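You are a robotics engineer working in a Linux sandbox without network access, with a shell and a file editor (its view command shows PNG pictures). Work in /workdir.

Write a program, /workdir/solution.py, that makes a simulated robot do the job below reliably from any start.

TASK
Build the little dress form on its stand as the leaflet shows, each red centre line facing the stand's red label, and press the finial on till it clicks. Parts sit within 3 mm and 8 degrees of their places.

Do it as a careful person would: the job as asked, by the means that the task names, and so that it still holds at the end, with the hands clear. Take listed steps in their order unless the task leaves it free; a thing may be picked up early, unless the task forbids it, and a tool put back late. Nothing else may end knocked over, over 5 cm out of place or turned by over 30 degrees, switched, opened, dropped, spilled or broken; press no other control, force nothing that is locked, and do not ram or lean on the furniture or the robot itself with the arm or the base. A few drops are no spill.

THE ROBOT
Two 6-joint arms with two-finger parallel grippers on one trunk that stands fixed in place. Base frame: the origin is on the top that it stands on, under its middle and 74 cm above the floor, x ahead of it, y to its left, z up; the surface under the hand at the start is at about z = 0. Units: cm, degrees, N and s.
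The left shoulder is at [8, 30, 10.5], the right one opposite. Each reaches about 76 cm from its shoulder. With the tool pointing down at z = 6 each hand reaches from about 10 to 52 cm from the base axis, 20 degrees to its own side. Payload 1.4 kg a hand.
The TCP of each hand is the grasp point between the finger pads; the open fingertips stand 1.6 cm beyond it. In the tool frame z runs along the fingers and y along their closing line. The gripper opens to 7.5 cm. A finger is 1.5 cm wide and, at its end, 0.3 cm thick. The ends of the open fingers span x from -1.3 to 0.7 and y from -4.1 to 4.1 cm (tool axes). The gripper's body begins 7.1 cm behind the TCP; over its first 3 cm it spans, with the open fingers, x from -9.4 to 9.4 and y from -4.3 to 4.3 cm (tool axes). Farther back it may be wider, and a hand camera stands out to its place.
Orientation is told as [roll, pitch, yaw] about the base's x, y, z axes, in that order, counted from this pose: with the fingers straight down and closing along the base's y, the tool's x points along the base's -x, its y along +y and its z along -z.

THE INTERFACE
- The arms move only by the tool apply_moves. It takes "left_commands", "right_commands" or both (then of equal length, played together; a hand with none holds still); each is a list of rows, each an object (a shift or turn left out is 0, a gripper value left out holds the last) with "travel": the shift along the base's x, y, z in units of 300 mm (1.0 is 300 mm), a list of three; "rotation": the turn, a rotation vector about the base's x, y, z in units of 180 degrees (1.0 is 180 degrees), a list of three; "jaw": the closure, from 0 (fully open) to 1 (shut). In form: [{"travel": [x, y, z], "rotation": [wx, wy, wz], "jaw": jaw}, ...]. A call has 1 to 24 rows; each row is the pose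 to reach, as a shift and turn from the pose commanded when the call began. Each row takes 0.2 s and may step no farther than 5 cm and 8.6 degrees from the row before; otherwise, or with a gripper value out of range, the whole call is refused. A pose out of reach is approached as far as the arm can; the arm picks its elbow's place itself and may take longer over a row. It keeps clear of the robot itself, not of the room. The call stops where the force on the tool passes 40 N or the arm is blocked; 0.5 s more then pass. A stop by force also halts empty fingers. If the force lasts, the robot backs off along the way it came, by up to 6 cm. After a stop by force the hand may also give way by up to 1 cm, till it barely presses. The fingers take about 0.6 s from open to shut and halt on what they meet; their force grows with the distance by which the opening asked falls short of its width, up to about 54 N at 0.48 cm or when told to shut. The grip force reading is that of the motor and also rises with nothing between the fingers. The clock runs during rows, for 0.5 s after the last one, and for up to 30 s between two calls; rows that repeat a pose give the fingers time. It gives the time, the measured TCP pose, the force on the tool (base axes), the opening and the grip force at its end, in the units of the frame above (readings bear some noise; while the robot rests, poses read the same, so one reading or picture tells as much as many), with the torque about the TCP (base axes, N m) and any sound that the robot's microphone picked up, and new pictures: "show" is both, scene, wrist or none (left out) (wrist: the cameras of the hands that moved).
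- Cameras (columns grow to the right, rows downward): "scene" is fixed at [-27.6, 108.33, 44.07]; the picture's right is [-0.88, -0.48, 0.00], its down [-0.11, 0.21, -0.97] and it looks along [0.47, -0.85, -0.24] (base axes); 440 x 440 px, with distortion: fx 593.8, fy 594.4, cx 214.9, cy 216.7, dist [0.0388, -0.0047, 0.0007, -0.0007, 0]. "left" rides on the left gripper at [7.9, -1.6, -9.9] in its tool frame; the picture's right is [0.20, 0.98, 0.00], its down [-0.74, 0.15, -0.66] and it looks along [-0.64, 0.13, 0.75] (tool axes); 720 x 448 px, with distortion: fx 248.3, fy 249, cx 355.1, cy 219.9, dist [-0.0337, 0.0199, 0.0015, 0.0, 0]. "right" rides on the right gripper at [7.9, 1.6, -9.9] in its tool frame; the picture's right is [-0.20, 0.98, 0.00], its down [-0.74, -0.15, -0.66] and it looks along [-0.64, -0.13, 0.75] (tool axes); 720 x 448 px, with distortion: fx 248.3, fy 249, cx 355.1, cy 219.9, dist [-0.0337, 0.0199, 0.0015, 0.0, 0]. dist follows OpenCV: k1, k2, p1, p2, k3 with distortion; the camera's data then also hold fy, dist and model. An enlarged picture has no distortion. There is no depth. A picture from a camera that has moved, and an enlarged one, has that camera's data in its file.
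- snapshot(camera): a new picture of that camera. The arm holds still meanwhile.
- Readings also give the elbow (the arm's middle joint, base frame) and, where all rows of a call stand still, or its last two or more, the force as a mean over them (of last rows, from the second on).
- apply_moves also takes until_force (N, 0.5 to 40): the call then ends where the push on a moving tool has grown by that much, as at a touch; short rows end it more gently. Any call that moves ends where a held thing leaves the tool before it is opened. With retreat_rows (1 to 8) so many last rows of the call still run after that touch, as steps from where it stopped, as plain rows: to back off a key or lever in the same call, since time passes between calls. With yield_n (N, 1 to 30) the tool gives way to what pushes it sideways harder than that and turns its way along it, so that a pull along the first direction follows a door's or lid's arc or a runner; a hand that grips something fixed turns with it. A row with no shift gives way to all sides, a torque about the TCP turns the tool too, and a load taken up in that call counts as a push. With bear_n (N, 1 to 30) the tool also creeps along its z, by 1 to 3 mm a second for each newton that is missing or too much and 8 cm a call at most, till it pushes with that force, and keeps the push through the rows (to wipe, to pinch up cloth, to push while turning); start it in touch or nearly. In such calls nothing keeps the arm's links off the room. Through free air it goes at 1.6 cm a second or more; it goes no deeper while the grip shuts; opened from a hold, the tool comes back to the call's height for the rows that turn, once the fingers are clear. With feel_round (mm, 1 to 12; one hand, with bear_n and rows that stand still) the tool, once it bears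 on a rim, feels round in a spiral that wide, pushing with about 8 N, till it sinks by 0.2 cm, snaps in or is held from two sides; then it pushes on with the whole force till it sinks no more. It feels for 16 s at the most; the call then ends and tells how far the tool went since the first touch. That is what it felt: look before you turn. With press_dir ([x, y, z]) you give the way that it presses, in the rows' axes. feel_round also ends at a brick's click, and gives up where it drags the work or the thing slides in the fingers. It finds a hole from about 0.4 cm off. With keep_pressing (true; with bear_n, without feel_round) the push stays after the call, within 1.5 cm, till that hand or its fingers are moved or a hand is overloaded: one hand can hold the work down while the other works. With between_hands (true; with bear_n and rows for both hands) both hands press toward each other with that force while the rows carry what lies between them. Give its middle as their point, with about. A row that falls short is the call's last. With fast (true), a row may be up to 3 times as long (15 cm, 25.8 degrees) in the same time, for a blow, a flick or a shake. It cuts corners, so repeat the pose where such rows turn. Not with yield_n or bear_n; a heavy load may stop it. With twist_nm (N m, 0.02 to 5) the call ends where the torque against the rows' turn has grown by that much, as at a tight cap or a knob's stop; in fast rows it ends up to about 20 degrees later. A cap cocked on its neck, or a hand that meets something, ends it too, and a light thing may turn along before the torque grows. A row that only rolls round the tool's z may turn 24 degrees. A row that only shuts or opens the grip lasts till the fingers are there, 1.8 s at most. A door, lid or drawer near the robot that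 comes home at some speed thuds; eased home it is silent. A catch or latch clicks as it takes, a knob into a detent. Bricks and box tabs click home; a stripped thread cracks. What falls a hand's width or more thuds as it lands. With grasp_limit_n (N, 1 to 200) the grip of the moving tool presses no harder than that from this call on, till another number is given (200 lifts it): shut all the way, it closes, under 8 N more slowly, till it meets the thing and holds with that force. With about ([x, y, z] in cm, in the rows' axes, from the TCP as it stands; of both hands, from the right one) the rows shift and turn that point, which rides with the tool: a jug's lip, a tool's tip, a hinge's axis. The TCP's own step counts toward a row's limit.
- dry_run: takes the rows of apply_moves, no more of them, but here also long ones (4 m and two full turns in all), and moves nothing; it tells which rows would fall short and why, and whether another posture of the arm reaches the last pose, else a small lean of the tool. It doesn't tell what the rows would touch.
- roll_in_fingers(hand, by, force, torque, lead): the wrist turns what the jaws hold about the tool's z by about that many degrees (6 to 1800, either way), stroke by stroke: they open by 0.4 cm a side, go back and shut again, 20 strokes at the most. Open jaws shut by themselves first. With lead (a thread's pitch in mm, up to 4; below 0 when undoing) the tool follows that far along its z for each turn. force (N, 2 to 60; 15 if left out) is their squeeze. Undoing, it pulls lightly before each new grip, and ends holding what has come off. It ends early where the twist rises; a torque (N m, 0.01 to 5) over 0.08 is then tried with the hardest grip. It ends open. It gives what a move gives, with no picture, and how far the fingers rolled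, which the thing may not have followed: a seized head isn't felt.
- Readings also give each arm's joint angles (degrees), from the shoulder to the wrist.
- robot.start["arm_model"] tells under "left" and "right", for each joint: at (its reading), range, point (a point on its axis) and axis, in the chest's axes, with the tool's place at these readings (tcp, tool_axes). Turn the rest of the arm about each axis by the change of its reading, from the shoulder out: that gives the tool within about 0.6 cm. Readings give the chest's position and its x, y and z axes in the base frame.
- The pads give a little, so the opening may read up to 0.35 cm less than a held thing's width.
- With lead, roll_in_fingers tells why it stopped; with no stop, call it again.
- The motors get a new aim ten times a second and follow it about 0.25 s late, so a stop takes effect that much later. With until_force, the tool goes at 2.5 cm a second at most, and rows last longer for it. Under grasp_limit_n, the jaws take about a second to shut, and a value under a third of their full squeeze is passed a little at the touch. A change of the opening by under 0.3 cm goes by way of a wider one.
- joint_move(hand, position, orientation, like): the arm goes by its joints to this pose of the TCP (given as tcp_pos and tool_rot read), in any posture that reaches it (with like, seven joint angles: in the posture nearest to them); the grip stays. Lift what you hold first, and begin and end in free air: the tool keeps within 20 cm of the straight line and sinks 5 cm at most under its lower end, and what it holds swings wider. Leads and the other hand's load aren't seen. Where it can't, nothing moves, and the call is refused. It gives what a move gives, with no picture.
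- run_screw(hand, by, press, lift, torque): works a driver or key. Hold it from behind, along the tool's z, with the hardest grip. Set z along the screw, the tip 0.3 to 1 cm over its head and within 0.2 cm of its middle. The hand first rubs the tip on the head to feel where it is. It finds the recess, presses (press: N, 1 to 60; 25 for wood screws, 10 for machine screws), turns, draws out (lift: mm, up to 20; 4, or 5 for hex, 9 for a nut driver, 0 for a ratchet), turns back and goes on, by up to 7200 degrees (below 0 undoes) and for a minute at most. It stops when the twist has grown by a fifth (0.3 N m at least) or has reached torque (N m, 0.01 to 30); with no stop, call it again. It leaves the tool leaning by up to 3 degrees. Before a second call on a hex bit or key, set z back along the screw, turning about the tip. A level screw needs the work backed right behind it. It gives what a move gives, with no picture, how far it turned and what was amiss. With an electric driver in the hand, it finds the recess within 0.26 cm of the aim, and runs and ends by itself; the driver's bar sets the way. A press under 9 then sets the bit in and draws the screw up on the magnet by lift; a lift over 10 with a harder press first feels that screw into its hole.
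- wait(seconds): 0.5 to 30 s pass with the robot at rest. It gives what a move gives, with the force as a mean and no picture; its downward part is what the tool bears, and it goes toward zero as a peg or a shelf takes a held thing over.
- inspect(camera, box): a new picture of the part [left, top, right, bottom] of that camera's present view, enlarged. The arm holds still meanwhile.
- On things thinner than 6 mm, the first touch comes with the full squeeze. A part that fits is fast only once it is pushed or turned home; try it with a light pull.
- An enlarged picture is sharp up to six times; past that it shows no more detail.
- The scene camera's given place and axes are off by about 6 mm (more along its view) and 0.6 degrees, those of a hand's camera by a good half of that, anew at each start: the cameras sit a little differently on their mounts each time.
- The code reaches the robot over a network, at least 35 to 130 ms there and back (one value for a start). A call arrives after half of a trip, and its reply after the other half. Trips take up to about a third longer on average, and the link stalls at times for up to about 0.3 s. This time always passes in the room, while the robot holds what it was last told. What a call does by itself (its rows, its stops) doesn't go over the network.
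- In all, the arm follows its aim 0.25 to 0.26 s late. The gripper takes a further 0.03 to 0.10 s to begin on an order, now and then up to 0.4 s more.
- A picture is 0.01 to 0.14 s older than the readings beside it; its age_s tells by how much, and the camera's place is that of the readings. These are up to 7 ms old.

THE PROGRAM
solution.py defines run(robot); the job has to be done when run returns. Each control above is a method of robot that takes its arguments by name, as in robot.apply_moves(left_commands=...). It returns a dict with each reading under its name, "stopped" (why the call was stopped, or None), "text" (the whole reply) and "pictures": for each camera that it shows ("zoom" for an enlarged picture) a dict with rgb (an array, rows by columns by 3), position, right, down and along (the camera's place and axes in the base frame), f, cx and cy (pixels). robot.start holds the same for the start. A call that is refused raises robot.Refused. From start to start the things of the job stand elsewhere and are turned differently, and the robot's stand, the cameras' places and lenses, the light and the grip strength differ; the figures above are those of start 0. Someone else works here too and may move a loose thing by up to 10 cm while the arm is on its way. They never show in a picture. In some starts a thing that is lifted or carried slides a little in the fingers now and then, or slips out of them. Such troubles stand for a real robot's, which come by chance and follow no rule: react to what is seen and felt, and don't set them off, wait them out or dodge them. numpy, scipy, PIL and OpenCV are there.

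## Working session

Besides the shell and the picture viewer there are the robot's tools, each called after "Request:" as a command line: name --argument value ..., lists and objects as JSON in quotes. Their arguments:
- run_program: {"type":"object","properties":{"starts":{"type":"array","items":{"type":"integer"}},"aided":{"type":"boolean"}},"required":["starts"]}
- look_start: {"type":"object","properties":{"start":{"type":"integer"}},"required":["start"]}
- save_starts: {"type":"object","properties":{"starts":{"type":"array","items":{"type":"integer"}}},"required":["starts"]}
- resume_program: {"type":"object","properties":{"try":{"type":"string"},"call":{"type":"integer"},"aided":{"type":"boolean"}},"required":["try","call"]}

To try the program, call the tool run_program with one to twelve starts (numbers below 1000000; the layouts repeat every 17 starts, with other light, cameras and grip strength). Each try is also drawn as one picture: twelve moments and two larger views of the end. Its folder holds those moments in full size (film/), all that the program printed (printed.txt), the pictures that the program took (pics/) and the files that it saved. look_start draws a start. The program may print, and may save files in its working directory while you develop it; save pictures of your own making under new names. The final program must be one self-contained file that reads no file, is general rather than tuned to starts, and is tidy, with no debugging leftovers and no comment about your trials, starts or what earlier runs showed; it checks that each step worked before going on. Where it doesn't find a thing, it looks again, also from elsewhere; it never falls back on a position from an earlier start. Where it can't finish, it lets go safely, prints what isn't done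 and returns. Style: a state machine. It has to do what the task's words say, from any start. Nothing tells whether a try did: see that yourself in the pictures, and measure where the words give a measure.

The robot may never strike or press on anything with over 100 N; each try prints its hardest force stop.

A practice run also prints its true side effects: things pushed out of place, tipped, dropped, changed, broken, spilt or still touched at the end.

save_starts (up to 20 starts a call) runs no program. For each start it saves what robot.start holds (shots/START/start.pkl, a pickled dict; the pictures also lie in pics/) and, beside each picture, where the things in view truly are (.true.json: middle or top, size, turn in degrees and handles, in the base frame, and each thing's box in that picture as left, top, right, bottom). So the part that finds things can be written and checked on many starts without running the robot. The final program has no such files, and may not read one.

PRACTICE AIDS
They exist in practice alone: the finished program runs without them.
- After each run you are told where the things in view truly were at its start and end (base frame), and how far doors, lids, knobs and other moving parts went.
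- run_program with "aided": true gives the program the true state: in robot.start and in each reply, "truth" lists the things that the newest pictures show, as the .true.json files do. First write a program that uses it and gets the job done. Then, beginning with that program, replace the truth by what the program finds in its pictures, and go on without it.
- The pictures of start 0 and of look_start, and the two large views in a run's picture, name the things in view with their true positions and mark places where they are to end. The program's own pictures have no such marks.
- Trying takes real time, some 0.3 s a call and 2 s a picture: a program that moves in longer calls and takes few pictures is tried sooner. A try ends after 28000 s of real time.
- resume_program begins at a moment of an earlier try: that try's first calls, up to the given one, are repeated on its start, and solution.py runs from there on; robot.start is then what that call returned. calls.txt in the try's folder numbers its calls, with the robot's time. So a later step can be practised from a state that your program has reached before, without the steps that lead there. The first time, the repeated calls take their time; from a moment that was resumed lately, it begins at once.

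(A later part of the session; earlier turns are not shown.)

```bash
cd /workdir && cat src/k_eyes.py src/f_room.py xlib.py e7.py
```

```text
# ---------------------------------------------------------------- keeping track of things

# Everything that is to be found, in the order in which it is looked for.
KIT = ('stand', 'holder', 'hip', 'bust', 'waist', 'cage', 'pole', 'first arm', 'second arm', 'neck', 'finial', 'plate')
PLAIN, PRESENT = 0.55, 0.4


def points_of(thing, every=5):
    return carry(thing.pose, thing.shape.skin[::every])


class Eyes:
    """Knows where the things of the kit are, and keeps that in step with what the cameras show."""

    def __init__(self, planner):
        self.planner, self.rig, self.room = planner, planner.rig, planner.room
        self.parts = {}
        self.last_seen = {}
        self.doubted = []

    @property
    def missing(self):
        return [name for name in KIT if name not in self.parts]

    def forget(self, name):
        self.last_seen[name] = thing = self.parts.pop(name)
        if thing in self.room.things:
            self.room.things.remove(thing)

    def calibrate(self):
        """Finds the fingers and the board, and returns the pictures taken for that."""
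        arms, taken = list(self.rig.arms.values()), []
        for arm in arms:
            picture = self.rig.robot.start['pictures'][arm.hand]
            arm.find_fingers(Lens(picture))
            taken.append((arm, arm.snapshot(picture)))
        for turn in (0, 35, -30):
            for arm in arms:
                start = arm.tool
                way = [start, lifted(start @ pose(R=ry(-22)), 6)] if turn == 0 else [start]
                arm.follow([joints_for(arm.hand, T, 9) for T in [*way, lookout(arm.hand, turn)]])
                self.rig.pause()
                taken.append((arm, arm.snapshot()))
                if arm.model.eye is arm.model.mount:
                    arm.find_fingers(taken[-1][1].lens)
            self.room.board = find_board([shot for _, shot in taken])
            if self.room.board is not None:
                for arm, shot in taken[::-1]:
                    arm.locate(shot)
                if all(arm.model.sightings for arm in arms):
                    break
        if not any(arm.model.sightings for arm in arms):
            self.room.board = None
            raise Trouble('the project board is nowhere to be seen')
        self.rig.recentre([shot for _, shot in taken])
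        return taken

    def look_round(self, scout, arm, looks):
        self.rig.park(arm.other)
        return [(arm, shot) for shot in (scout.look(arm) for _ in range(looks)) if shot]

    def survey(self, taken):
        """Looks over the whole table with both hands and finds what it can."""
        scout = Scout(self.planner, self.room.board[:3, 3], 45, [shot for _, shot in taken])
        for arm in self.rig.arms.values():
            taken = taken + self.look_round(scout, arm, 5)
        for arm, shot in taken:
            if not shot.located:
                arm.locate(shot)
        self.rig.recentre(scout.shots)
        finder = Finder(self.room, self.room.board[:3, 3], 58)
        for shot in scout.shots:
            finder.add(shot)
        self.identify(finder)
        return scout, finder

    def search(self, centre, radius, looks, tools=None):
        """Looks round a place, with one free hand after the other, until nothing is missing."""
        arms = sorted((arm for arm in self.rig.arms.values() if not arm.load), key=lambda arm: -SIDE[arm.hand] * centre[1])
        for arm in arms:
            arm.climb()
        self.room.unseen = 10.5
        scout, finder = tools or (Scout(self.planner, centre, radius), Finder(self.room, centre, radius + 10))
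        for arm in arms:
            for _, shot in self.look_round(scout, arm, looks):
                finder.add(shot)
            self.identify(finder)
            if not self.missing:
                break

    def identify(self, finder):
        for any_way_up in (False, True):
            for name in self.missing:
                thing = finder.find(kind_of(name), any_way_up)
                if thing:
                    self.parts[name] = thing
                    self.room.things.append(thing)
                    log('   found', name, thing)
        if not self.missing:
            self.room.unseen = 0.0

    def look_from(self, arm, views):
        """Takes a picture from the first of the poses that the arm gets to, or else from where it is; tells which."""
        arrived = any(arm.travel(T, 1) for T in views)
        if not arrived:
            log('   no viewpoint', len(views))
        self.rig.pause()
        arm.snapshot()
        return arrived

    def refit(self, thing, shots, starts, doubt, base=None):
        """Fits a thing, and its base with it, from one start after the other until it shows plainly; tells the support."""
        others = [other for other in self.room.things if other not in (thing, base)]
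        best = (-1.0, None, None)
        for at, reach in starts:
            trial, cameras = [thing.moved(at)], [copy.copy(shot) for shot in shots]
            for _ in range(2):
                trial[0].doubt = doubt(trial[0], reach)
                trial[1:] = [base.moved(base.pose, spread([0.3, 0.3, 1], [0.16 * reach] * 2 + [0.03]))] if base else []
                fit(trial, cameras, others, [r for r in (1.2, 0.8, 0.45, 0.2, 0.1) if r <= reach])
                if not face_front(trial[0], cameras, others + trial[1:]):
                    break
            share, count = support(trial[0], cameras, others + trial[1:])
            best = max(best, (share * min(1, count / 40), trial, cameras), key=lambda item: item[0])
            if best[0] > PLAIN:
                break
        log('      refit', thing.kind, '%.2f' % best[0], best[1], shots, others)
        if best[0] > PRESENT:
            for known, fitted in zip([*shots, thing, base], best[2] + best[1]):
                known.pose = fitted.pose
        return best[0]

    def confirm(self, thing, arm):
        """Measures a loose part from close by; tells the error of the arm's pose there, or None if the part is gone."""
        shot = arm.zoom(points_of(thing))
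        starts = [(thing.pose, 0.5), (thing.pose, 1.2)]
        if self.refit(thing, [shot], starts, lambda part, reach: loose_doubt(self.room, part, 8 * reach, 0.6 * reach)) > PRESENT:
            return arm.error_in(shot)
        return None

    def measure_load(self, arm, shots, reach, base=None):
        """Measures how the part lies in the fingers, even if it has slid; tells the error of the arm's pose, or None."""
        held, tool = arm.carried(), arm.tool
        slides = [pose([x, 0, z], ry(turn)) for x, z, turn in
                  [(0, 0, 0), (0, 0.8, 0), (0, 0, 14), (0, 0, -14), (0.8, 0.3, 0), (-0.8, 0.3, 0), (0, 0.5, 28), (0, 0.5, -28)]]
        starts = [(held.pose, reach)] + [(tool @ slide @ arm.load.pose, 1.2) for slide in slides]
        for shot in shots:
            shot.doubt = shot.doubt + spread(0.1, 0.05)
        if self.refit(held, shots, starts, lambda part, width: spread(6 * width ** 2, 0.5 * width ** 2), base) <= PRESENT:
            return None
        error = arm.error_in(shots[0])
        arm.load.pose = inverse(tool) @ error @ held.pose
        return error

    def check_round(self, shot):
        """The names of the things that the picture should show and doesn't."""
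        edges, gone = EdgeMap(shot), []
        for name, thing in self.parts.items():
            if thing in self.room.things and np.linalg.norm(thing.middle - shot.eye) < 36 and self.doubted.count(name) < 2:
                in_view = shot.sees(points_of(thing), [other for other in self.room.things if other is not thing]).mean()
                (hits,), (total,) = edges.match(thing.kind, thing.pose[None], 0.6)
                if in_view > 0.75 and total > 0.7 and thing.pose[2, 3] < 4 and name != 'holder':
                    log('      round', name, '%.2f' % (hits / total))
                    if hits < 0.2 * total:
                        gone.append(name)
        self.doubted += gone
        return gone

# ---------------------------------------------------------------- keeping clear of things

TRAVEL_MARGIN = 1.6
WORK_MARGIN = 0.4
OVER_PARTS = 8.8
LEVERS = np.array([60.0, 60, 50, 30, 25, 14])
MAST = np.array([[0, 0, 2.5, 5.6], [0, 0, 8.5, 4.4]] + [[-0.36 * h, 0, 11 + h, 2.4] for h in range(0, 60, 3)])


def link_balls(joints):
    """Spheres that cover an arm from its foot to the wrist."""
    shoulder, elbow, wrist, knuckle, motor = joints
    centres = [np.linspace(shoulder * [1, 1, 0.4], shoulder, 2), np.linspace(shoulder, elbow, 8)[1:],
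               np.linspace(elbow, wrist, 8)[1:], [knuckle, motor]]
    return np.c_[np.concatenate(centres), [5.5] * 2 + [5.2] + [5] * 6 + [5] * 2 + [3.8] * 5 + [4.2] * 2]


def foot_gap(hand, P):
    """How far points are from the space that the robot keeps clear round an arm's foot plate and turret."""
    local = np.abs(P - TURRET * [1, SIDE[hand], 0])
    beyond = local - [2.7, 10.1, 4.2]
    plate = np.linalg.norm(beyond.clip(0), axis=1) + beyond.max(1).clip(None, 0) - 1
    return np.minimum(plate, np.maximum(np.hypot(local[:, 0], local[:, 1]) - 6.15, local[:, 2] - 8.9))


class Posture:
    """An arm at some joint angles, with its load, as an obstacle."""

    def __init__(self, hand, q, gap, load=None):
        T, joints = forward(hand, q)
        self.balls = link_balls(joints)
        self.things = [Thing('gripper', gripper_shape(hand, round(gap, 1)), T)] + ([load.moved(T @ load.pose)] if load else [])


def cruising(hand, q, gap, load):
    """Joint angles that lift the hand and its load straight up over all loose parts, leaning it no more than needed."""
    T = forward(hand, q)[0]
    skin = gripper_shape(hand, round(gap, 1)).skin[::3]
    if load is not None:
        skin = np.r_[skin, carry(load.pose, load.shape.skin[::3])]
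    for lean in range(0, 60, 5):
        leaning = pose(T[:3, 3], rz(-SIDE[hand] * q[0]) @ ry(-lean) @ rz(SIDE[hand] * q[0]) @ T[:3, :3])
        rise = OVER_PARTS + TRAVEL_MARGIN + 0.6 - carry(leaning, skin)[:, 2].min()
        if rise < 0.3 and lean == 0:
            break
        raised = joints_for(hand, shifted(leaning, rise * EZ))
        if joint_room(raised) > 5:
            return raised
    return q


def backing_off(q, room):
    """Steps out of a tight place, each in the direction that gains most room."""
    steps = np.degrees(np.diag(1.6 / LEVERS))
    for _ in range(4):
        if room(q) > TRAVEL_MARGIN + 1:
            return
        slope = np.array([room(q + 0.3 * step) - room(q - 0.3 * step) for step in steps])
        q = np.clip(q + unit(slope) @ steps, JOINT_LOW + 3, JOINT_HIGH - 3)
        yield q


def drawn_in(q):
    """The arm drawn back towards its foot, by halves and in full."""
    back = np.r_[min(q[0], 55), -22, 96, 66, 90, q[5]]
    return [(q + back) / 2, back]


def way_is_free(a, b, margins, room):
    """Whether the straight way in joint space keeps the margin, or near its ends what room there is."""
    length = np.linalg.norm(np.radians(b - a) * LEVERS)
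    done = 0.0
    while done < length:
        margin = min(TRAVEL_MARGIN, margins[0] + 0.1 * done, margins[1] + 0.1 * (length - done))
        spare = room(a + (b - a) * done / length) - margin
        if spare < 0:
            return False
        done += np.clip(spare, 0.8, 3.0)
    return True


class Room:
    """The board, the things on the table, how high those may be that aren't found yet, and where the arms stand."""

    def __init__(self):
        self.board = None
        self.things = []
        self.unseen = 11.0
        self.arms = {}
        self.random = np.random.default_rng(1)

    def inside_board(self, P):
        """How far within the board's border the points lie."""
        return (BOARD_HALF - np.abs((P - self.board[:3, 3]) @ self.board[:3, :2])).min(-1)

    def floor(self, P):
        return np.where(self.inside_board(P) > -0.15, BOARD_TOP, 0.0)

    def leaflet_gap(self, P):
        """Distance to the slope of the leaflet that stands behind the board."""
        behind = (P - self.board[:3, 3]) @ self.board[:3, 0] - BOARD_HALF[0] - 1.0
        return np.maximum(0.9 * (0.45 * P[:, 2] - behind), P[:, 2] - 28)

    def table_cells(self, centre, radius, step):
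        """A grid of places round the centre at which a part could stand."""
        steps = np.arange(-radius, radius + 0.01, step)
        cells = np.array(list(itertools.product(centre[0] + steps, centre[1] + steps, [0])))
        cells[:, 2] = self.floor(cells)
        feet = cdist(cells[:, :2], TURRET[:2] * [[0, 0], [1, 1], [1, -1]]).min(1)
        free = (feet > 6) & (cells[:, 0] > -2) & (np.abs(cells[:, 1]) < 60) & (self.leaflet_gap(cells) > 0.5)
        return cells[free & (np.linalg.norm(cells[:, :2] - centre[:2], axis=1) <= radius)]

    def clearance(self, hand, q, gap, load=None, above=0.0, ignore=(), other=None, enough=4.0):
        """The least room around an arm at joint angles q and around its load, which are to stay above a height."""
        own = Posture(hand, q, gap, load)
        balls, movers = own.balls, own.things
        skins = [carry(mover.pose, mover.shape.skin[::3]) for mover in movers]
        gaps = [(skin[:, 2] - self.floor(skin)).min() + spare for skin, spare in zip(skins, (0.35, 0.5))]
        gaps += [(balls[2:, 2] - balls[2:, 3]).min() - 1, (balls[-2, :3] - balls[1, :3]) @ rz(-SIDE[hand] * q[0])[:, 0] - 2]
        skin = np.concatenate(skins)
        gaps += [skin[:, 2].min() - max(above, self.unseen) + 0.5, self.leaflet_gap(skin).min() - 0.3,
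                 (self.leaflet_gap(balls[:, :3]) - balls[:, 3]).min() - 1]
        other = other or self.arms[OTHER[hand]]
        fixed = np.r_[MAST, other.balls + [0, 0, 0, 2]]
        near = np.r_[fixed, balls[1:7] - [0, 0, 0, 1.6]]
        gaps += [(cdist(skin, near[:, :3]) - near[:, 3]).min() - 0.4, foot_gap(hand, skins[0]).min() - 0.1,
                 (cdist(balls[2:, :3], fixed[:, :3]) - balls[2:, 3:] - fixed[:, 3]).min()]
        for thing in [*self.things, *other.things]:
            if min(gaps) < 0:
                break
            if thing in ignore:
                continue
            middle, spare = thing.middle, 2.0 * (thing in other.things)
            close = np.linalg.norm(balls[:, :3] - middle, axis=1) - balls[:, 3] < thing.shape.radius + enough
            close[:2] = False
            near = [m for m in movers if np.linalg.norm(m.middle - middle) < m.shape.radius + thing.shape.radius + enough]
            if close.any() or near:
                points = carry(thing.pose, thing.shape.skin)
                gaps += [mover.gap(points).min() - spare for mover in near]
                gaps += [(cdist(points[::3], balls[close, :3]) - balls[close, 3]).min() - 0.5 - spare] if close.any() else []
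        return min(gaps)

    def route(self, hand, start, goal, gap, load=None, effort=3):
        """Joint waypoints from start to goal, where possible higher than any loose part; None if there is no way."""
        if np.isnan(goal).any() or self.clearance(hand, goal, gap, load) < 0:
            return None
        stops = [start, cruising(hand, start, gap, load), cruising(hand, goal, gap, load), goal]
        if apart(forward(hand, start)[0], forward(hand, goal)[0])[0] > 5:
            ways = [self.search(hand, a, b, lambda q: self.clearance(hand, q, gap, load, above), load, min(effort, tries))
                    for a, b, above, tries in zip(stops, stops[1:], (0, OVER_PARTS, 0), (0, 2, 0))]
            if all(ways):
                return [start] + [q for way in ways for q in way[1:]]
        return self.search(hand, start, goal, lambda q: self.clearance(hand, q, gap, load), load, effort)

    def search(self, hand, start, goal, room, load, effort):
        """A lazy roadmap search in joint space."""
        def lean(q):
            return 0 if load is None else lean_of(forward(hand, q)[0] @ load.pose)

        nodes, margins = [start, goal], [min(TRAVEL_MARGIN, room(q) - 0.25) for q in (start, goal)]
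        if margins[1] < -0.25:
            return None
        most_lean = max(lean(start), lean(goal)) + 50
        known = {}
        for size in (0, 25, 60, 120)[:effort + 1]:
            if size == 25:
                ways_out = [q for end in (start, goal) for q in [*backing_off(end, room), *drawn_in(end)]]
                nodes += [q for q in ways_out if room(q) > 0.3 and lean(q) < most_lean]
                margins += [min(TRAVEL_MARGIN, room(q) - 0.25) for q in nodes[2:]]
            for _ in range(12 * size):
                if len(nodes) >= size:
                    break
                q = start + (goal - start) * np.clip(self.random.uniform(-0.3, 1.3), 0, 1)
                scatter = self.random.normal(size=6) * [12, 12, 12, 10, 6, 6] + [0, -14, 0, 0, 0, 0]
                q = q + scatter * self.random.uniform(0.3, 1 + size / 80)
                q = np.clip(q, JOINT_LOW + 8, np.minimum(JOINT_HIGH - 8, [150, 90, 160, 90, 170, 110]))
                if q[2] > 40 and lean(q) < most_lean and room(q) > TRAVEL_MARGIN + 0.5:
                    nodes.append(q)
                    margins.append(TRAVEL_MARGIN)
            cost = cdist(*[np.array(nodes) * [1, 1, 1, 0.6, 0.5, 0.3]] * 2) + 6
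            for _ in range(1 + 3 * size):
                for (i, j), free in known.items():
                    cost[i, j] = cost[j, i] = cost[i, j] * free
                before = dijkstra(cost, indices=1, return_predecessors=True)[1]
                if before[0] < 0:
                    break
                path = [0]
                while path[-1] != 1:
                    path.append(before[path[-1]])
                for i, j in zip(path, path[1:]):
                    if (i, j) not in known:
                        known[i, j] = way_is_free(nodes[i], nodes[j], (margins[i], margins[j]), room)
                    if not known[i, j]:
                        break
                else:
                    return [nodes[i] for i in path]
        return None

import pickle,time,io,os
np.set_printoptions(precision=2,suppress=True,linewidth=200)
NAMES=dict(hip='hip',waist='waist',bust='bust',neck='neck s',arm='arm',plate='plate',finial='finial',pole='pole',stand='small form',cage='cage')
def tkind(t):
    for k,n in NAMES.items():
        if n in t['name']: return k
def truth_pose(kind,t):
    off=dict(arm=[.33,0,0],hip=[0,-.13,0],bust=[0,.22,0]).get(kind,[0,0,0])
    return pose(np.r_[t['centre'][:2],max(t['foot_top_z'][0],.6) if t['foot_top_z'][0]>.3 else 0]+rz(t['yaw'])@off,rz(t['yaw']))
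_gs=gripper_shape
def gripper_shape(*a):
    s=_gs(*a); s.key=a; return s
def show(T): return '%s yaw %.1f lean %.1f'%(T[:3,3],yaw_of(T),lean_of(T))
KNOWN={'stopped','text','clock','chest position','chest axes','pictures','arm_model','truth'}|{h+'_'+k for h in HANDS for k in ('tcp_pos','tool_rot','force','wrist_torque','finger_gap','grasp_force','joint angles','elbow')}
CALLS=[]; T0=time.time()
class Counter:
    def __init__(self,robot,n=0): self.r=robot; self.n=n; self.start=robot.start; self.Refused=robot.Refused; self.last={}
    def __getattr__(self,name):
        f=getattr(self.r,name)
        def g(**k):
            self.n+=1; t=time.time(); rep=f(**k); self.last=rep; CALLS.append((self.n,name,k,{x:v for x,v in rep.items() if x not in ('pictures','text','arm_model')},time.time()-t))
            extra=[x for x in rep if x not in KNOWN and not any(w in x for w in ('mean force','joints allow','taken','cx and cy'))]
            if extra: print('   [%d] extra'%self.n,{x:rep[x] for x in extra})
            if rep.get('stopped'): print('   [%d] stopped:'%self.n,rep['stopped'])
            return rep
        return g
def unpack_lens(png,f,centre,dist):
    return Lens(dict(rgb=cv2.imdecode(png,1),f=f[0],fy=f[1],cx=centre[0],cy=centre[1],dist=dist))
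def save(path,obj,robot=None):
    G={id(v):k for k,v in globals().items() if isinstance(v,type) and getattr(v,'__module__',None)==Thing.__module__}
    G.update({id(ROUND):'ROUND',id(SQUARE):'SQUARE'})
    S={id(v):k for k,v in SHAPES.items()}; J={id(v):k for k,v in STEPS.items()}
    class Pk(pickle.Pickler):
        def persistent_id(self,o):
            if robot is not None and o is robot: return ('robot',)
            if id(o) in G: return ('g',G[id(o)])
            if id(o) in S: return ('s',S[id(o)])
            if id(o) in J: return ('j',J[id(o)])
            if isinstance(o,Shape) and hasattr(o,'key'): return ('k',o.key)
            if isinstance(o,Lens):
                if not hasattr(o,'png'): o.png=cv2.imencode('.png',o.rgb)[1]
                return ('l',(o.png,o.f,o.centre,o.distortion))
    with open(path,'wb') as f: Pk(f).dump(obj)
def load(path,robot=None):
    lenses={}
    class Un(pickle.Unpickler):
        def persistent_load(self,p):
            if p[0]=='l':
                if id(p[1][0]) not in lenses: lenses[id(p[1][0])]=unpack_lens(*p[1])
                return lenses[id(p[1][0])]
            return robot if p[0]=='robot' else globals()[p[1]] if p[0]=='g' else SHAPES[p[1]] if p[0]=='s' else STEPS.get(p[1]) if p[0]=='j' else gripper_shape(*p[1])
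    return Un(open(path,'rb')).load()
JOB=[None]; NPIC=[0]; PICS=True
def true_of(thing):
    rd=JOB[0].rig.readings if JOB[0] else {}
    c=[t for t in rd.get('truth') or [] if tkind(t)==thing.kind]; b=TRUEBOARD
    if not c or not b: return ''
    T=pose(b[0])@inverse(JOB[0].room.board)@thing.pose; P=carry(T,thing.shape.skin); m=(P.max(0)+P.min(0))/2 if is_lying(T) else carry(T,thing.shape.middle)
    t=min(c,key=lambda t:np.linalg.norm(t['centre']-m))
    return ' TRUE d%s yaw %.0f tilt %.0f'%(m-t['centre'],t['yaw'],t['tilt'])+' (own yaw %.0f)'%yaw_of(T)
TRUEBOARD=[]
def overlay(shot,things,others=()):
    im=np.ascontiguousarray(shot.lens.rgb[...,::-1])
    for tr in trace_all(things,[shot],others,0.1):
        for u,s in zip(shot.project(tr.P),tr.support()):
            cv2.circle(im,(int(u[0]*16),int(u[1]*16)),14,(0,255,0) if s>.4 else (255,0,255),-1,cv2.LINE_AA,4)
    return im
def fmt(x):
    if isinstance(x,Thing): return x.kind+' '+show(x.pose)+true_of(x)
    if isinstance(x,Leg): return '%s grip yaw %.0f tilt %.0f w %.1f %s %s'%(x.arm.hand,yaw_of(x.grip@pose(R=FINGERS_DOWN)),180-lean_of(x.grip),x.width,'FINAL' if x.final else 'stage',show(x.goal))
    return str(x)
def log(tag,*a):
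    job=JOB[0]
    if tag=='STATE':
        job=JOB[0]=a[1]; r=job.rig.robot
        if not TRUEBOARD: TRUEBOARD.extend([t['centre'][:2]+[0] for t in r.start.get('truth') or [] if 'board' in t['name']][:1])
        print('==',a[0].name,job.name,'call',r.n,'clock',job.rig.readings.get('clock'),'real %.0f cpu %.0f'%(time.time()-T0,time.process_time()),flush=True)
        if PICS and a[0].name in ('CHOOSE','SEARCH','RECOVER','AUDIT'): save('state_%04d_%s.pkl'%(r.n,a[0].name),job,r)
    elif tag=='TROUBLE':
        print(tag,repr(a[0]))
        if not isinstance(a[0],Trouble): import traceback; print(traceback.format_exc())
    elif tag.strip()=='refit':
        kind,s,trial,shots,others=a; NPIC[0]+=1; n=job.rig.robot.n if job else 0
        print(tag,s,'#%d'%n,fmt(trial[0]))
        if PICS:
            cv2.imwrite('fit_%04d_%s.jpg'%(n,kind),np.hstack([overlay(z,trial,others) for z in shots[:3]]),[cv2.IMWRITE_JPEG_QUALITY,80])
    else: print(tag,*map(fmt,a))
_identify=Eyes.identify
def identify(self,finder):
    r=self.rig.robot; save('finder_%04d.pkl'%r.n,(self,[m.shot for m in finder.maps],finder.cells),r); _identify(self,finder)
Eyes.identify=identify
def run(robot):
    robot=Counter(robot)
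    try: Job(robot).run()
    finally: pickle.dump(CALLS,open('calls.pkl','wb'))
```

```bash
cd /workdir && ls runs && grep -n "" runs/020_start22/printed.txt | sed -n 1,170p | cut -c1-190
```

```text
002_start1
003_start11
004_start11
005_start11
006_start11
007_start3
008_start10
009_start3
010_start3
011_start3
012_start3
013_start3
014_start3
015_start3
016_start18
016_start22
017_start20
018_start7
019_start20
020_start22
021_start22
1:== SURVEY None call 0 clock 0.0 real 0 cpu 0
2:      find stand False [0.58 0.15 0.34]
3:   found stand stand [ 31.87 -11.8    0.71] yaw -90.6 lean 0.4 TRUE d[0.   0.02 0.08] yaw -90 tilt 0 (own yaw -90)
4:      find holder False [0.72 0.72 0.2 ]
5:   found holder holder [45.98  1.11  0.63] yaw 89.9 lean 0.7
6:      find hip False [0.53 0.26 0.12]
7:   found hip hip [ 23.47 -27.61   0.57] yaw -59.8 lean 0.6 TRUE d[-0.01  0.02 -0.03] yaw -59 tilt 0 (own yaw -60)
8:      find bust False [0.51 0.41 0.25]
9:   found bust bust [47.17 -7.83  0.58] yaw -139.3 lean 0.4 TRUE d[ 0.02  0.05 -0.01] yaw -139 tilt 0 (own yaw -139)
10:      find waist False [0.66 0.12 0.12]
11:   found waist waist [21.2  11.23  0.57] yaw -121.0 lean 0.1 TRUE d[-0.01  0.   -0.03] yaw -121 tilt 0 (own yaw -121)
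12:      find cage False [0.61 0.19 0.19]
13:   found cage cage [42.75 21.08  0.64] yaw 89.5 lean 0.3 TRUE d[0.01 0.04 0.04] yaw 90 tilt 0 (own yaw 90)
14:      find pole False [0.53 0.53 0.27 0.53]
15:   found pole pole [45.99  1.11  0.52] yaw -1.7 lean 0.3 TRUE d[ 0.03 -0.02 -0.08] yaw -90 tilt 0 (own yaw -1)
16:      find arm False [0.55 0.36 0.38]
17:   found first arm arm [28.36 25.19  0.04] yaw 31.4 lean 0.4 TRUE d[0.   0.   0.04] yaw 32 tilt 0 (own yaw 32)
18:      find arm False [0.38 0.26 0.24]
19:      find neck False [0.79 0.7  0.21]
20:   found neck neck [31.53 -0.54  0.6 ] yaw -102.5 lean 0.6 TRUE d[ 0.   -0.01  0.03] yaw -102 tilt 0 (own yaw -102)
21:      find finial False [0.86 0.03 0.2 ]
22:   found finial finial [24.39 -9.87  0.66] yaw 7.0 lean 0.0 TRUE d[0.   0.01 0.07] yaw -177 tilt 0 (own yaw 7)
23:      find plate False [0.81 0.56 0.48]
24:   found plate plate [23.95 -0.46  0.6 ] yaw 0.3 lean 0.6 TRUE d[0.01 0.01 0.  ] yaw -32 tilt 0 (own yaw 1)
25:      find arm True [0.38 0.26 0.24 0.47 0.34 0.32 0.36 0.07 0.15]
26:   found second arm arm [ 15.47 -16.79   1.11] yaw 167.1 lean 90.5 TRUE d[0.02 0.07 0.05] yaw 87 tilt 91 (own yaw 167)
27:== CHOOSE None call 40 clock 70.9 real 92 cpu 27
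28:   plan neck -inf left grip yaw 30 tilt 25 w 2.7 stage [32.02 18.19  0.6 ] yaw -60.0 lean 0.0
29:== FETCH neck call 40 clock 70.9 real 93 cpu 28
30:      round stand 0.95
31:      round pole 0.77
32:      round first arm 0.81
33:      round neck 0.98
34:      round finial 0.93
35:      round plate 0.87
36:      refit 0.82 #47 neck [31.6  -0.6   0.57] yaw -102.5 lean 0.4 TRUE d[ 0.06 -0.08  0.  ] yaw -102 tilt 0 (own yaw -102)
37:   at [-0.08 -0.05 -0.16] [-1.   1.4  0.7]
38:   gap 2.64 2.666456211359412
39:== SET_DOWN neck call 57 clock 120.9 real 125 cpu 28
40:      round cage 0.90
41:      round second arm 0.95
42:      refit 0.94 #61 neck [32.27 18.17  6.03] yaw -60.1 lean 0.8 TRUE d[ 0.07 -0.03 -0.04] yaw -60 tilt 0 (own yaw -60)
43:   slid 0.12 0.8
44:   down [-0.02 -0.17  0.06] [-0.1 -0.7 -0.1]
45:      refit 0.82 #68 neck [32.03 17.96  0.58] yaw -59.5 lean 0.0 TRUE d[ 0.11 -0.04  0.01] yaw -59 tilt 0 (own yaw -59)
46:== CHOOSE neck call 68 clock 133.9 real 141 cpu 29
47:   plan plate -inf right grip yaw -15 tilt 20 w 3.0 stage [ 46.73 -41.88   0.6 ] yaw 0.0 lean 0.0
48:== FETCH plate call 68 clock 133.9 real 141 cpu 29
49:      round hip 0.88
50:      round bust 0.87
51:      round cage 0.91
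52:      round finial 0.99
53:      round plate 0.86
54:      refit 0.88 #75 plate [24.   -0.49  0.59] yaw 0.4 lean 0.5 TRUE d[ 0.07 -0.02 -0.01] yaw -32 tilt 0 (own yaw 1)
55:   at [-0.01 -0.04  0.11] [ 0.5 -0.9  4.2]
56:   gap 2.87 2.996635777471183
57:== SET_DOWN plate call 82 clock 155.1 real 161 cpu 29
58:      refit 0.83 #87 plate [ 46.66 -41.69   4.4 ] yaw 0.1 lean 1.2 TRUE d[ 0.04 -0.01 -0.  ] yaw -32 tilt 1 (own yaw 0)
59:   slid 0.14 0.8
60:   down [-0.08 -0.1   0.01] [-1.3  1.2  2.4]
61:      refit 0.89 #94 plate [ 46.71 -41.92   0.6 ] yaw 0.0 lean 0.0 TRUE d[ 0.08  0.07 -0.  ] yaw -32 tilt 0 (own yaw 0)
62:== CHOOSE plate call 94 clock 170.6 real 181 cpu 30
63:   plan finial -inf right grip yaw 60 tilt 5 w 2.2 stage [ 46.8  -26.88   0.6 ] yaw -40.0 lean 0.0
64:== FETCH finial call 94 clock 170.6 real 182 cpu 30
65:      round stand 0.96
66:      round bust 0.96
67:      round finial 0.99
68:      refit 0.97 #99 finial [24.39 -9.85  0.65] yaw 7.0 lean 0.0 TRUE d[0.   0.02 0.06] yaw -177 tilt 0 (own yaw 7)
69:   at [0.04 0.02 0.01] [-0.4 -0.2  0.6]
70:   gap 2.11 2.2291788428271935
71:== SET_DOWN finial call 107 clock 187.8 real 197 cpu 31
72:      round bust 0.98
73:      round plate 0.84
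74:      refit 0.94 #111 finial [ 46.92 -26.67   4.77] yaw -39.8 lean 0.4 TRUE d[ 0.02  0.   -0.02] yaw 136 tilt 0 (own yaw -40)
75:   slid 0.05 0.6
76:   down [ 0.03 -0.15 -0.  ] [1.3 1.9 3.1]
77:      refit 0.97 #118 finial [ 46.84 -26.93   0.6 ] yaw -40.0 lean 0.0 TRUE d[0.04 0.06 0.01] yaw 136 tilt 0 (own yaw -40)
78:== CHOOSE finial call 118 clock 201.3 real 214 cpu 31
79:   plan pole 4 left grip yaw 0 tilt 30 w 0.9 FINAL [ 31.87 -11.79   2.1 ] yaw -90.6 lean 0.4
80:== FETCH pole call 118 clock 201.3 real 215 cpu 31
81:      round bust 0.98
82:      round pole 0.83
83:      refit 0.80 #124 pole [45.95  1.15  0.58] yaw -0.4 lean 0.2 TRUE d[ 0.01  0.01 -0.02] yaw -90 tilt 0 (own yaw -0)
84:   at [ 0.12 -0.2   0.13] [ 0.   1.5 -0.1]
85:   gap 0.89 0.946
86:== PRESENT pole call 133 clock 223.9 real 234 cpu 32
87:      round hip 0.87
88:      round first arm 0.86
89:      refit 0.74 #143 pole [ 32.08 -11.41   6.74] yaw -91.9 lean 0.5 TRUE d[0.1  0.06 0.04] yaw -180 tilt 1 (own yaw -92)
90:   measure [0.37 4.68 1.94] base 0.78 [ 0.4  1.3 -0.5]
91:   slid 0.23 2.1
92:== LINE_UP pole call 143 clock 237.7 real 254 cpu 33
93:   settle [-0.01 -0.01  2.89] [-2.2  3.8 -1.8]
94:      refit 0.78 #149 pole [ 31.92 -11.74   4.94] yaw -89.9 lean 0.4 TRUE d[0.08 0.08 0.04] yaw -178 tilt 0 (own yaw -90)
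95:   measure [0.02 2.9  0.5 ] base 0.74 [-0.1 -0.7  0.8]
96:   slid 0.06 0.3
97:== ENTER pole call 149 clock 242.1 real 261 cpu 33
98:   push 2.21 [ 0.08 -0.03  2.44] [ 0.7 -2.4 -0.5]
99:   push 2.21 [-0.01  0.01  2.41] [ 1.  -0.9  0.8]
100:      refit 0.81 #154 pole [ 31.97 -11.84   4.46] yaw -90.0 lean 0.8 TRUE d[0.04 0.02 0.06] yaw -178 tilt 1 (own yaw -90)
101:   measure [0.08 2.44 0.64] base 0.75 [ 0.6 -0.7  0.4]
102:   slid 0.05 0.5
103:      refit 0.75 #158 pole [ 31.89 -11.96   5.53] yaw -90.3 lean 1.2 TRUE d[0.04 0.01 0.03] yaw -178 tilt 1 (own yaw -90)
104:   measure [0.16 3.52 1.11] base 0.78 [-0.7  0.6  0.2]
105:   slid 0.03 0.5
106:== LINE_UP pole call 158 clock 249.1 real 274 cpu 34
107:   settle [-0.06  0.1   2.67] [-1.2  2.9 -1.5]
108:   settle [0.03 0.09 2.67] [ 0.  -0.2 -0.3]
109:   settle [-0.04 -0.06  3.  ] [-0.4 -1.  -0.3]
110:      refit 0.77 #166 pole [ 31.86 -11.87   4.96] yaw -90.1 lean 0.2 TRUE d[0.09 0.06 0.06] yaw -178 tilt 0 (own yaw -90)
111:   measure [0.16 2.95 0.13] base 0.75 [ 0.  -1.  -0.5]
112:   slid 0.10 0.3
113:== ENTER pole call 167 clock 255.7 real 282 cpu 34
114:   push 2.21 [0.11 0.05 2.4 ] [ 0.4 -0.8  0.6]
115:   push 2.21 [-0.04 -0.04  2.41] [ 0.3 -0.9  0.9]
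116:      refit 0.79 #172 pole [ 32.01 -11.79   4.43] yaw -90.2 lean 0.4 TRUE d[0.1  0.03 0.03] yaw -179 tilt 0 (own yaw -90)
117:   measure [0.06 2.43 0.38] base 0.75 [ 0.8 -0.5  1.2]
118:   slid 0.03 0.1
119:      refit 0.75 #176 pole [ 32.05 -11.84   5.38] yaw -90.4 lean 0.6 TRUE d[ 0.03  0.1  -0.02] yaw -179 tilt 0 (own yaw -90)
120:   measure [0.12 3.39 0.63] base 0.78 [-1.   0.6 -1.4]
121:   slid 0.03 0.3
122:== LINE_UP pole call 176 clock 262.2 real 299 cpu 35
123:   settle [-0.02  0.06  2.54] [ 0.3 -0.2 -0.8]
124:   settle [-0.12  0.02  2.68] [ 1.6 -3.1  0.6]
125:   settle [-0.01  0.    2.96] [ 0.  -0.4 -0.4]
126:      refit 0.77 #184 pole [ 31.84 -11.85   4.92] yaw -90.1 lean 0.5 TRUE d[0.08 0.1  0.02] yaw -179 tilt 0 (own yaw -90)
127:   measure [0.19 2.93 0.31] base 0.76 [-0.5  0.4  0.4]
128:   slid 0.04 0.1
129:== ENTER pole call 185 clock 269.1 real 310 cpu 35
130:   push 2.21 [ 0.02 -0.15  2.54] [-1.7  4.2 -1.6]
131:   push 2.21 [0.1  0.   2.44] [ 0.6 -1.2  2.2]
132:      refit 0.81 #190 pole [ 32.11 -11.79   4.45] yaw -89.9 lean 0.4 TRUE d[0.13 0.05 0.05] yaw -178 tilt 0 (own yaw -90)
133:   measure [0.11 2.47 0.27] base 0.75 [ 1.4 -0.9  1.9]
134:   slid 0.03 0.1
135:TROUBLE Trouble('the pole does not go in')
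136:== RECOVER pole call 191 clock 275.4 real 324 cpu 35
137:== CHOOSE pole call 193 clock 277.7 real 327 cpu 35
138:   plan pole 4 left grip yaw 2 tilt 30 w 0.9 FINAL [ 32.03 -11.73   1.99] yaw -90.0 lean 0.2
139:== PRESENT pole call 193 clock 277.7 real 328 cpu 35
140:      round hip 0.87
141:      round first arm 0.85
142:      refit 0.76 #203 pole [ 32.16 -11.57   6.19] yaw -89.5 lean 0.3 TRUE d[ 0.1   0.12 -0.01] yaw -178 tilt 1 (own yaw -89)
143:   measure [0.24 4.22 0.88] base 0.72 [-0.1 -0.6  0.1]
144:   slid 0.04 0.6
145:== LINE_UP pole call 203 clock 290.1 real 352 cpu 37
146:   settle [-0.1  -0.01  2.6 ] [ 1.  -1.6  0.6]
147:   settle [-0.04  0.03  2.98] [-0.5 -0.4 -0.6]
148:   settle [-0.03  0.03  2.99] [-0.7 -0.2  0.2]
149:      refit 0.75 #211 pole [ 32.02 -11.85   5.4 ] yaw -90.4 lean 0.6 TRUE d[0.12 0.11 0.  ] yaw -179 tilt 1 (own yaw -90)
150:   measure [0.13 3.43 0.6 ] base 0.71 [-0.9  1.7 -1.3]
151:   slid 0.06 0.3
152:== ENTER pole call 212 clock 297.7 real 365 cpu 37
153:   push 2.21 [ 0.01 -0.03  2.45] [0.7 0.1 1.5]
154:   push 2.21 [0.07 0.04 2.44] [ 1.7 -1.7  4.1]
155:      refit 0.79 #217 pole [ 32.01 -11.74   4.32] yaw -88.4 lean 0.7 TRUE d[ 0.15  0.13 -0.08] yaw -179 tilt 1 (own yaw -88)
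156:   measure [0.03 2.34 1.59] base 0.67 [ 0.1 -0.6  2.2]
157:   slid 0.08 1.6
158:== SEAT pole call 217 clock 301.7 real 376 cpu 38
159:   push 0.85 [0.06 0.02 0.53] [ 2.4 -2.8  0.4]
160:   push 0.05 [-0.11 -0.07 -0.04] [-1.4  1.8  1. ]
161:   push -0.15 [ 0.02  0.06 -0.04] [ 1.1 -1.6  2.2]
162:      refit 0.77 #223 pole [ 32.05 -11.64   1.95] yaw -89.2 lean 0.3 TRUE d[ 0.09  0.16 -0.05] yaw 180 tilt 1 (own yaw -89)
163:   measure [ 0.09 -0.03  1.03] base 0.69 [ 0.4 -1.8  0.2]
164:   slid 0.06 1.0
165:== RELEASE pole call 223 clock 308.9 real 394 cpu 38
166:   eased [ 0.03 -0.01 -0.03] [ 0.1 -0.3  0.3]
167:== CHECK pole call 227 clock 314.4 real 402 cpu 38
168:      refit 0.80 #229 pole [ 32.05 -11.65   1.98] yaw -90.5 lean 0.5 TRUE d[ 0.14  0.13 -0.02] yaw 180 tilt 0 (own yaw -90)
169:   check pole [ 0.08 -0.    1.07] pole [ 32.05 -11.65   1.98] yaw -90.5 lean 0.5 TRUE d[ 0.14  0.13 -0.02] yaw 180 tilt 0 (own yaw -90)
170:== CHOOSE pole call 229 clock 314.4 real 404 cpu 38
```

```bash
cd /workdir && for r in 016_start18 016_start22 017_start20 018_start7 019_start20 020_start22 021_start22; do echo "### $r"; grep -E "== (ENTER|SEAT|PRESS|RELEASE)|push|measure" runs/$r/printed.txt | awk '/== ENTER/{p=1; print prev} /== SEAT|== PRESS|== RELEASE/{p=0} {if(p) print; prev=$0}' | grep -v "^==" | cut -c1-100 | head -60; done
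```

```text
### 016_start18
### 016_start22
### 017_start20
   measure [0.13 2.64 0.47] base 0.82 [ 1.  -0.9  0.4]
   push 2.21 [0.04 0.07 2.35] [-0.1 -0.1 -0.5]
   measure [0.07 2.37 0.43] base 0.80 [ 1.5 -0.4 -0.2]
### 018_start7
### 019_start20
   measure [0.05 2.78 0.47] base 0.75 [ 1.1 -0.1 -0.4]
   push 2.21 [0.   0.01 2.39] [ 0.9 -0.7  2.5]
   push 2.21 [-0.03  0.05  2.41] [ 1.3 -0.5  1.1]
   measure [0.02 2.39 0.57] base 0.75 [ 0.9 -0.7  1.4]
   measure [0.13 2.99 0.13] base 0.70 [ 0.1 -0.5 -0.8]
   push 2.41 [ 0.05 -0.05  2.73] [-0.4 -0.3  0. ]
   push 2.41 [-0.03 -0.09  2.34] [ 1.1 -0.9  1.2]
   measure [0.03 2.33 0.1 ] base 0.69 [ 1.2 -0.7 -0.6]
   measure [0.17 2.84 0.66] base 0.70 [-1.  -1.2 -1.6]
   push 1.68 [0.08 0.03 1.73] [1.3 0.8 0. ]
   measure [0.05 1.75 0.57] base 0.68 [0.8 2.  0.5]
   measure [0.05 1.44 0.25] base 0.89 [-0.1 -1.3  0.2]
   push 0.83 [ 0.09 -0.04  0.9 ] [-0.4 -1.3  0.2]
   measure [0.04 0.92 0.61] base 0.89 [ 0.8 -0.1  0.2]
   measure [0.2  1.64 0.08] base 0.69 [-0.6  0.6 -1.1]
   push 0.83 [ 0.06 -0.01  0.9 ] [-0.2 -2.3  1. ]
   measure [0.03 0.86 0.51] base 0.72 [-0.4 -0.6  0.8]
   measure [0.03 1.51 0.37] base 0.82 [ 1.1 -0.3 -0.3]
   push 0.82 [-0.15 -0.04  0.91] [ 0.  -0.4  0. ]
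   measure [0.06 0.94 0.06] base 0.80 [0.7 0.2 0.3]
   measure [0.11 1.39 1.11] base 0.85 [1.2 0.  0.2]
   push 0.82 [-0.07  0.05  0.85] [0.7 0.1 0.7]
   measure [0.01 0.81 0.39] base 0.86 [ 0.6 -0.5  0. ]
   measure [0.04 1.49 0.42] base 0.82 [-0.9 -1.3 -0.2]
   push 0.83 [0.1  0.07 0.87] [ 0.6 -2.   3. ]
   measure [0.05 0.79 0.28] base 0.83 [ 0.4 -0.2  0.7]
   measure [0.06 1.79 0.12] base 0.69 [ 1.3 -0.6 -0.3]
   push 1.12 [-0.11 -0.03  1.12] [ 0.4 -0.2  0.1]
   measure [0.04 1.12 0.19] base 0.76 [ 0.9 -0.3  0.8]
   measure [0.19 0.97 0.03] base 0.75 [0.5 0.8 0.5]
   push 0.32 [-0.05  0.08  0.44] [0.1 0.3 0.7]
   measure [0.04 0.44 0.13] base 0.80 [0.1 0.4 0.8]
### 020_start22
   measure [0.02 2.9  0.5 ] base 0.74 [-0.1 -0.7  0.8]
   push 2.21 [ 0.08 -0.03  2.44] [ 0.7 -2.4 -0.5]
   push 2.21 [-0.01  0.01  2.41] [ 1.  -0.9  0.8]
   measure [0.08 2.44 0.64] base 0.75 [ 0.6 -0.7  0.4]
   measure [0.16 3.52 1.11] base 0.78 [-0.7  0.6  0.2]
   measure [0.16 2.95 0.13] base 0.75 [ 0.  -1.  -0.5]
   measure [0.16 2.95 0.13] base 0.75 [ 0.  -1.  -0.5]
   push 2.21 [0.11 0.05 2.4 ] [ 0.4 -0.8  0.6]
   push 2.21 [-0.04 -0.04  2.41] [ 0.3 -0.9  0.9]
   measure [0.06 2.43 0.38] base 0.75 [ 0.8 -0.5  1.2]
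   measure [0.12 3.39 0.63] base 0.78 [-1.   0.6 -1.4]
   measure [0.19 2.93 0.31] base 0.76 [-0.5  0.4  0.4]
   measure [0.19 2.93 0.31] base 0.76 [-0.5  0.4  0.4]
   push 2.21 [ 0.02 -0.15  2.54] [-1.7  4.2 -1.6]
   push 2.21 [0.1  0.   2.44] [ 0.6 -1.2  2.2]
   measure [0.11 2.47 0.27] base 0.75 [ 1.4 -0.9  1.9]
   measure [0.24 4.22 0.88] base 0.72 [-0.1 -0.6  0.1]
   measure [0.13 3.43 0.6 ] base 0.71 [-0.9  1.7 -1.3]
   measure [0.13 3.43 0.6 ] base 0.71 [-0.9  1.7 -1.3]
   push 2.21 [ 0.01 -0.03  2.45] [0.7 0.1 1.5]
   push 2.21 [0.07 0.04 2.44] [ 1.7 -1.7  4.1]
   measure [0.03 2.34 1.59] base 0.67 [ 0.1 -0.6  2.2]
   measure [0.16 3.1  0.93] base 0.66 [-0.2 -0.4 -0.3]
   push 2.41 [ 0.05 -0.14  2.86] [ 0.8 -0.3  0.5]
   push 2.41 [-0.06  0.03  2.36] [ 0.9 -0.3 -0.3]
   measure [0.04 2.34 0.69] base 0.70 [ 0.6 -0.9 -0.5]
   measure [0.12 2.39 0.72] base 0.67 [ 0.3 -1.2 -1.2]
   push 1.68 [-0.   -0.01  1.75] [-0.9  0.9 -1.1]
   measure [0.01 1.74 0.6 ] base 0.67 [ 0.1 -0.6 -0.5]
   measure [0.06 1.49 0.25] base 0.86 [ 0.5 -0.2 -1. ]
   push 0.83 [ 0.06 -0.09  0.97] [0.  1.5 0.2]
   measure [0.04 0.96 0.3 ] base 0.86 [0.7 0.1 0.5]
   measure [0.08 1.65 0.6 ] base 0.78 [-0.1 -0.9 -0.3]
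   push 0.83 [0.07 0.02 0.75] [0.3 0.4 0.4]
   measure [0.04 0.72 0.45] base 0.82 [0.  0.5 0.1]
### 021_start22
   measure [0.05 1.43 1.18] base 0.79 [-0.5  0.   0. ]
   push 0.82 [0.13 0.08 1.04] [-1.6  0.7 -0.4]
   push 0.82 [-0.12 -0.    0.88] [-0.2  0.2  0.4]
   measure [0.06 0.88 0.86] base 0.79 [-0.2  0.4  0.6]
   measure [0.11 1.62 0.38] base 0.86 [-0.3 -0.4 -0.8]
   push 0.82 [-0.09  0.02  0.83] [ 3.  -2.2  2.3]
   measure [0.04 0.77 0.38] base 0.86 [ 0.8 -0.2  0.3]
   measure [0.1  1.4  0.12] base 0.81 [-0.3 -0.2  0.5]
   push 0.83 [-0.03  0.04  0.97] [0.7 0.7 0.4]
   measure [0.07 0.98 0.82] base 0.83 [-0.8  0.5  1.4]
   measure [0.54 1.79 0.75] base 0.64 [ 0.4  0.4 -0.3]
   push 1.12 [-0.07 -0.05  1.14] [0.6 0.  1.1]
   measure [0.04 1.08 0.18] base 0.70 [0.2 0.7 0.3]
   measure [0.12 0.95 0.19] base 0.71 [-0.8  0.8  0. ]
   push 0.32 [-0.08 -0.12  0.4 ] [0.9 0.2 2.1]
   measure [0.04 0.38 0.07] base 0.70 [ 1.2 -0.2 -0.1]
```

```bash
cd /workdir && python3 lay.py 2>&1 | head -60; cat lay.py | head -30; ls shots
```

```text
--- 0 [-27.6  108.33  44.07] [39.8, 29.63, 12.43] [39.61, -29.64, 12.46]
   blue project board   [35.6, -2.0, 1.4] [68.0, 38.0, 2.8] -90.0 0 [0.0, 2.8] 
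   bust section         [34.6, 23.6, 4.8] [10.2, 5.8, 8.4] -16.0 0 [0.6, 9.0] 
   dress form leaflet   [65.4, -2.0, 13.3] [42.0, 19.3, 26.5] -90.0 0 [0.0, 26.5] 
   form arm             [33.8, 37.1, 3.6] [3.0, 2.7, 7.2] 0.0 0 [0.0, 7.2] 
   form arm             [52.2, -21.3, 4.2] [3.0, 2.7, 7.2] -79.0 0 [0.6, 7.8] 
   hip section          [46.6, -8.8, 4.0] [9.0, 5.7, 6.8] -180.0 0 [0.6, 7.4] 
   neck plate           [19.7, -15.8, 1.0] [3.0, 3.0, 0.8] 92.0 0 [0.6, 1.4] 
   neck section         [37.6, -31.8, 2.5] [3.3, 2.8, 3.9] -88.0 0 [0.6, 4.5] 
   skirt cage           [30.0, 9.1, 2.1] [8.8, 5.6, 3.1] -16.0 0 [0.5, 3.6] 
   small form stand     [31.6, -2.0, 2.6] [11.6, 9.3, 4.0] -90.0 0 [0.6, 4.6] 
   square form pole     [45.6, 11.0, 5.4] [1.8, 1.8, 9.6] -90.0 0 [0.6, 10.2] 
   waist section        [8.8, -10.3, 2.2] [7.3, 4.8, 4.4] -83.0 0 [0.0, 4.4] 
   wooden finial        [49.0, -34.2, 2.1] [2.3, 2.3, 3.0] -135.0 0 [0.6, 3.6] 
--- 1 [-45.53 106.4   45.49] [39.93, 29.6, 11.41] [39.61, -29.7, 12.13]
   blue project board   [35.6, 18.0, 1.4] [68.0, 38.0, 2.8] -90.0 0 [0.0, 2.8] 
   bust section         [45.3, 19.0, 4.8] [10.2, 5.8, 8.4] -166.0 0 [0.6, 9.0] 
   dress form leaflet   [65.6, 16.4, 13.3] [42.0, 19.3, 26.5] -90.0 0 [0.0, 26.5] 
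   form arm             [19.3, 50.0, 4.2] [3.0, 2.7, 7.2] 136.0 0 [0.6, 7.8] 
   form arm             [24.2, -20.8, 3.6] [3.0, 2.7, 7.2] 100.0 0 [0.0, 7.2] 
   hip section          [42.3, -16.5, 4.0] [9.0, 5.7, 6.8] -103.0 8 [-0.1, 8.0] 
   neck plate           [17.2, -5.4, 1.0] [3.0, 3.0, 0.8] 39.0 0 [0.6, 1.4] 
   neck section         [32.2, 31.7, 2.5] [3.3, 2.8, 3.9] 29.0 0 [0.6, 4.5] 
   skirt cage           [19.0, 35.7, 2.1] [8.8, 5.6, 3.1] -25.0 0 [0.5, 3.6] 
   small form stand     [31.6, 18.0, 2.6] [11.6, 9.3, 4.0] -90.0 0 [0.6, 4.6] 
   square form pole     [45.6, 31.0, 5.4] [1.8, 1.8, 9.6] -90.0 0 [0.6, 10.2] 
   waist section        [38.1, 43.4, 2.8] [7.3, 4.8, 4.4] -58.0 0 [0.6, 5.0] 
   wooden finial        [28.7, -12.4, 2.1] [2.3, 2.3, 3.0] -167.0 0 [0.6, 3.6] 
--- 2 [  7.61 -80.1   34.01] [25.0, 48.74, 11.15] [39.85, -29.62, 11.82]
   blue project board   [35.6, 8.0, 1.4] [68.0, 38.0, 2.8] -90.0 0 [0.0, 2.8] 
   bust section         [19.9, 35.7, 4.8] [10.2, 5.8, 8.4] 70.0 0 [0.6, 9.0] 
   form arm             [47.2, 2.0, 4.2] [3.0, 2.7, 7.2] -167.0 0 [0.6, 7.8] 
   form arm             [52.0, 30.0, 4.2] [3.0, 2.7, 7.2] -52.0 0 [0.6, 7.8] 
   hip section          [47.1, -24.3, 4.0] [9.0, 5.7, 6.8] 159.0 0 [0.6, 7.4] 
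   neck plate           [32.3, -24.0, 1.0] [3.0, 3.0, 0.8] -48.0 0 [0.6, 1.4] 
   neck section         [24.1, -18.8, 2.5] [3.3, 2.8, 3.9] -120.0 0 [0.6, 4.5] 
   skirt cage           [48.2, 13.8, 2.1] [8.8, 5.6, 3.1] -98.0 0 [0.5, 3.6] 
   small form stand     [31.6, 8.0, 2.6] [11.6, 9.3, 4.0] -90.0 0 [0.6, 4.6] 
   square form pole     [45.6, 21.0, 5.4] [1.8, 1.8, 9.6] -90.0 0 [0.6, 10.2] 
   waist section        [44.9, 39.6, 2.8] [7.3, 4.8, 4.4] -89.0 0 [0.6, 5.0] 
   wooden finial        [40.7, 9.8, 2.1] [2.3, 2.3, 3.0] -11.0 0 [0.6, 3.6] 
--- 3 [ -62.87 -118.3    76.06] [39.87, 29.62, 11.11] [39.86, -29.62, 11.91]
   blue project board   [35.6, 8.0, 1.4] [68.0, 38.0, 2.8] -90.0 0 [0.0, 2.8] 
   bust section         [40.6, 35.7, 4.8] [10.2, 5.8, 8.4] -89.0 0 [0.6, 9.0] 
   dress form leaflet   [65.4, 8.0, 13.3] [42.0, 19.3, 26.5] -90.0 0 [0.0, 26.5] 
   form arm             [27.0, -29.8, 3.6] [3.0, 2.7, 7.2] 24.0 0 [0.0, 7.2] 
   form arm             [35.4, 17.4, 4.2] [3.0, 2.7, 7.2] -65.0 0 [0.6, 7.8] 
   hip section          [49.1, -18.9, 4.0] [9.0, 5.7, 6.8] 121.0 0 [0.6, 7.4] 
   neck plate           [41.1, -2.2, 1.0] [3.0, 3.0, 0.8] -103.0 0 [0.6, 1.4] 
   neck section         [48.8, 11.7, 2.5] [3.3, 2.8, 3.9] 19.0 0 [0.6, 4.5] 
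   skirt cage           [18.7, 39.1, 2.1] [8.8, 5.6, 3.1] 54.0 0 [0.5, 3.6] 
   small form stand     [31.6, 8.0, 2.6] [11.6, 9.3, 4.0] -90.0 0 [0.6, 4.6] 
   square form pole     [45.6, 21.0, 5.4] [1.8, 1.8, 9.6] -90.0 0 [0.6, 10.2] 
   waist section        [32.0, 26.5, 2.8] [7.3, 4.8, 4.4] -129.0 0 [0.6, 5.0] 
   wooden finial        [39.0, -8.3, 2.1] [2.3, 2.3, 3.0] 45.0 0 [0.6, 3.6] 
--- 4 [ -0.32  28.5  133.13] [39.88, 29.62, 10.88] [39.92, -29.6, 11.66]
   blue project board   [35.6, 8.0, 1.4] [68.0, 38.0, 2.8] -90.0 0 [0.0, 2.8] 
   bust section         [49.7, 34.2, 4.8] [10.2, 5.8, 8.4] 84.0 0 [0.6, 9.0] 
   dress form leaflet   [65.4, 8.0, 13.3] [42.0, 19.3, 26.5] -90.0 0 [0.0, 26.5] 
   form arm             [30.6, 46.2, 3.6] [3.0, 2.7, 7.2] -136.0 0 [0.0, 7.2] 
import json,glob,pickle
import numpy as np, cv2
ims=[]
for s in range(17):
    T={}
    for c in ['scene','left','right']:
        for t in json.load(open(f'shots/{s}/pics/000_{c}.true.json'))['things']:
            T[(t['name'],tuple(t['centre']))]=t
    st=pickle.load(open(f'shots/{s}/start.pkl','rb'))
    print('---',s, st['pictures']['scene']['position'], st['left_tcp_pos'], st['right_tcp_pos'])
    im=np.full((560,400,3),255,np.uint8)
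    def P(x,y): return (int((x+5)*5),int(280-y*4.5*1))
    for k,t in sorted(T.items()):
        print('  ',t['name'].ljust(20),t['centre'],t['size'],t['yaw'],t['tilt'],t['foot_top_z'], {a:b for a,b in t.items() if a not in('name','centre','size','yaw','tilt','foot_top_z','box')} or '')
0
1
10
11
12
13
14
15
16
2
3
4
5
6
7
8
9
```

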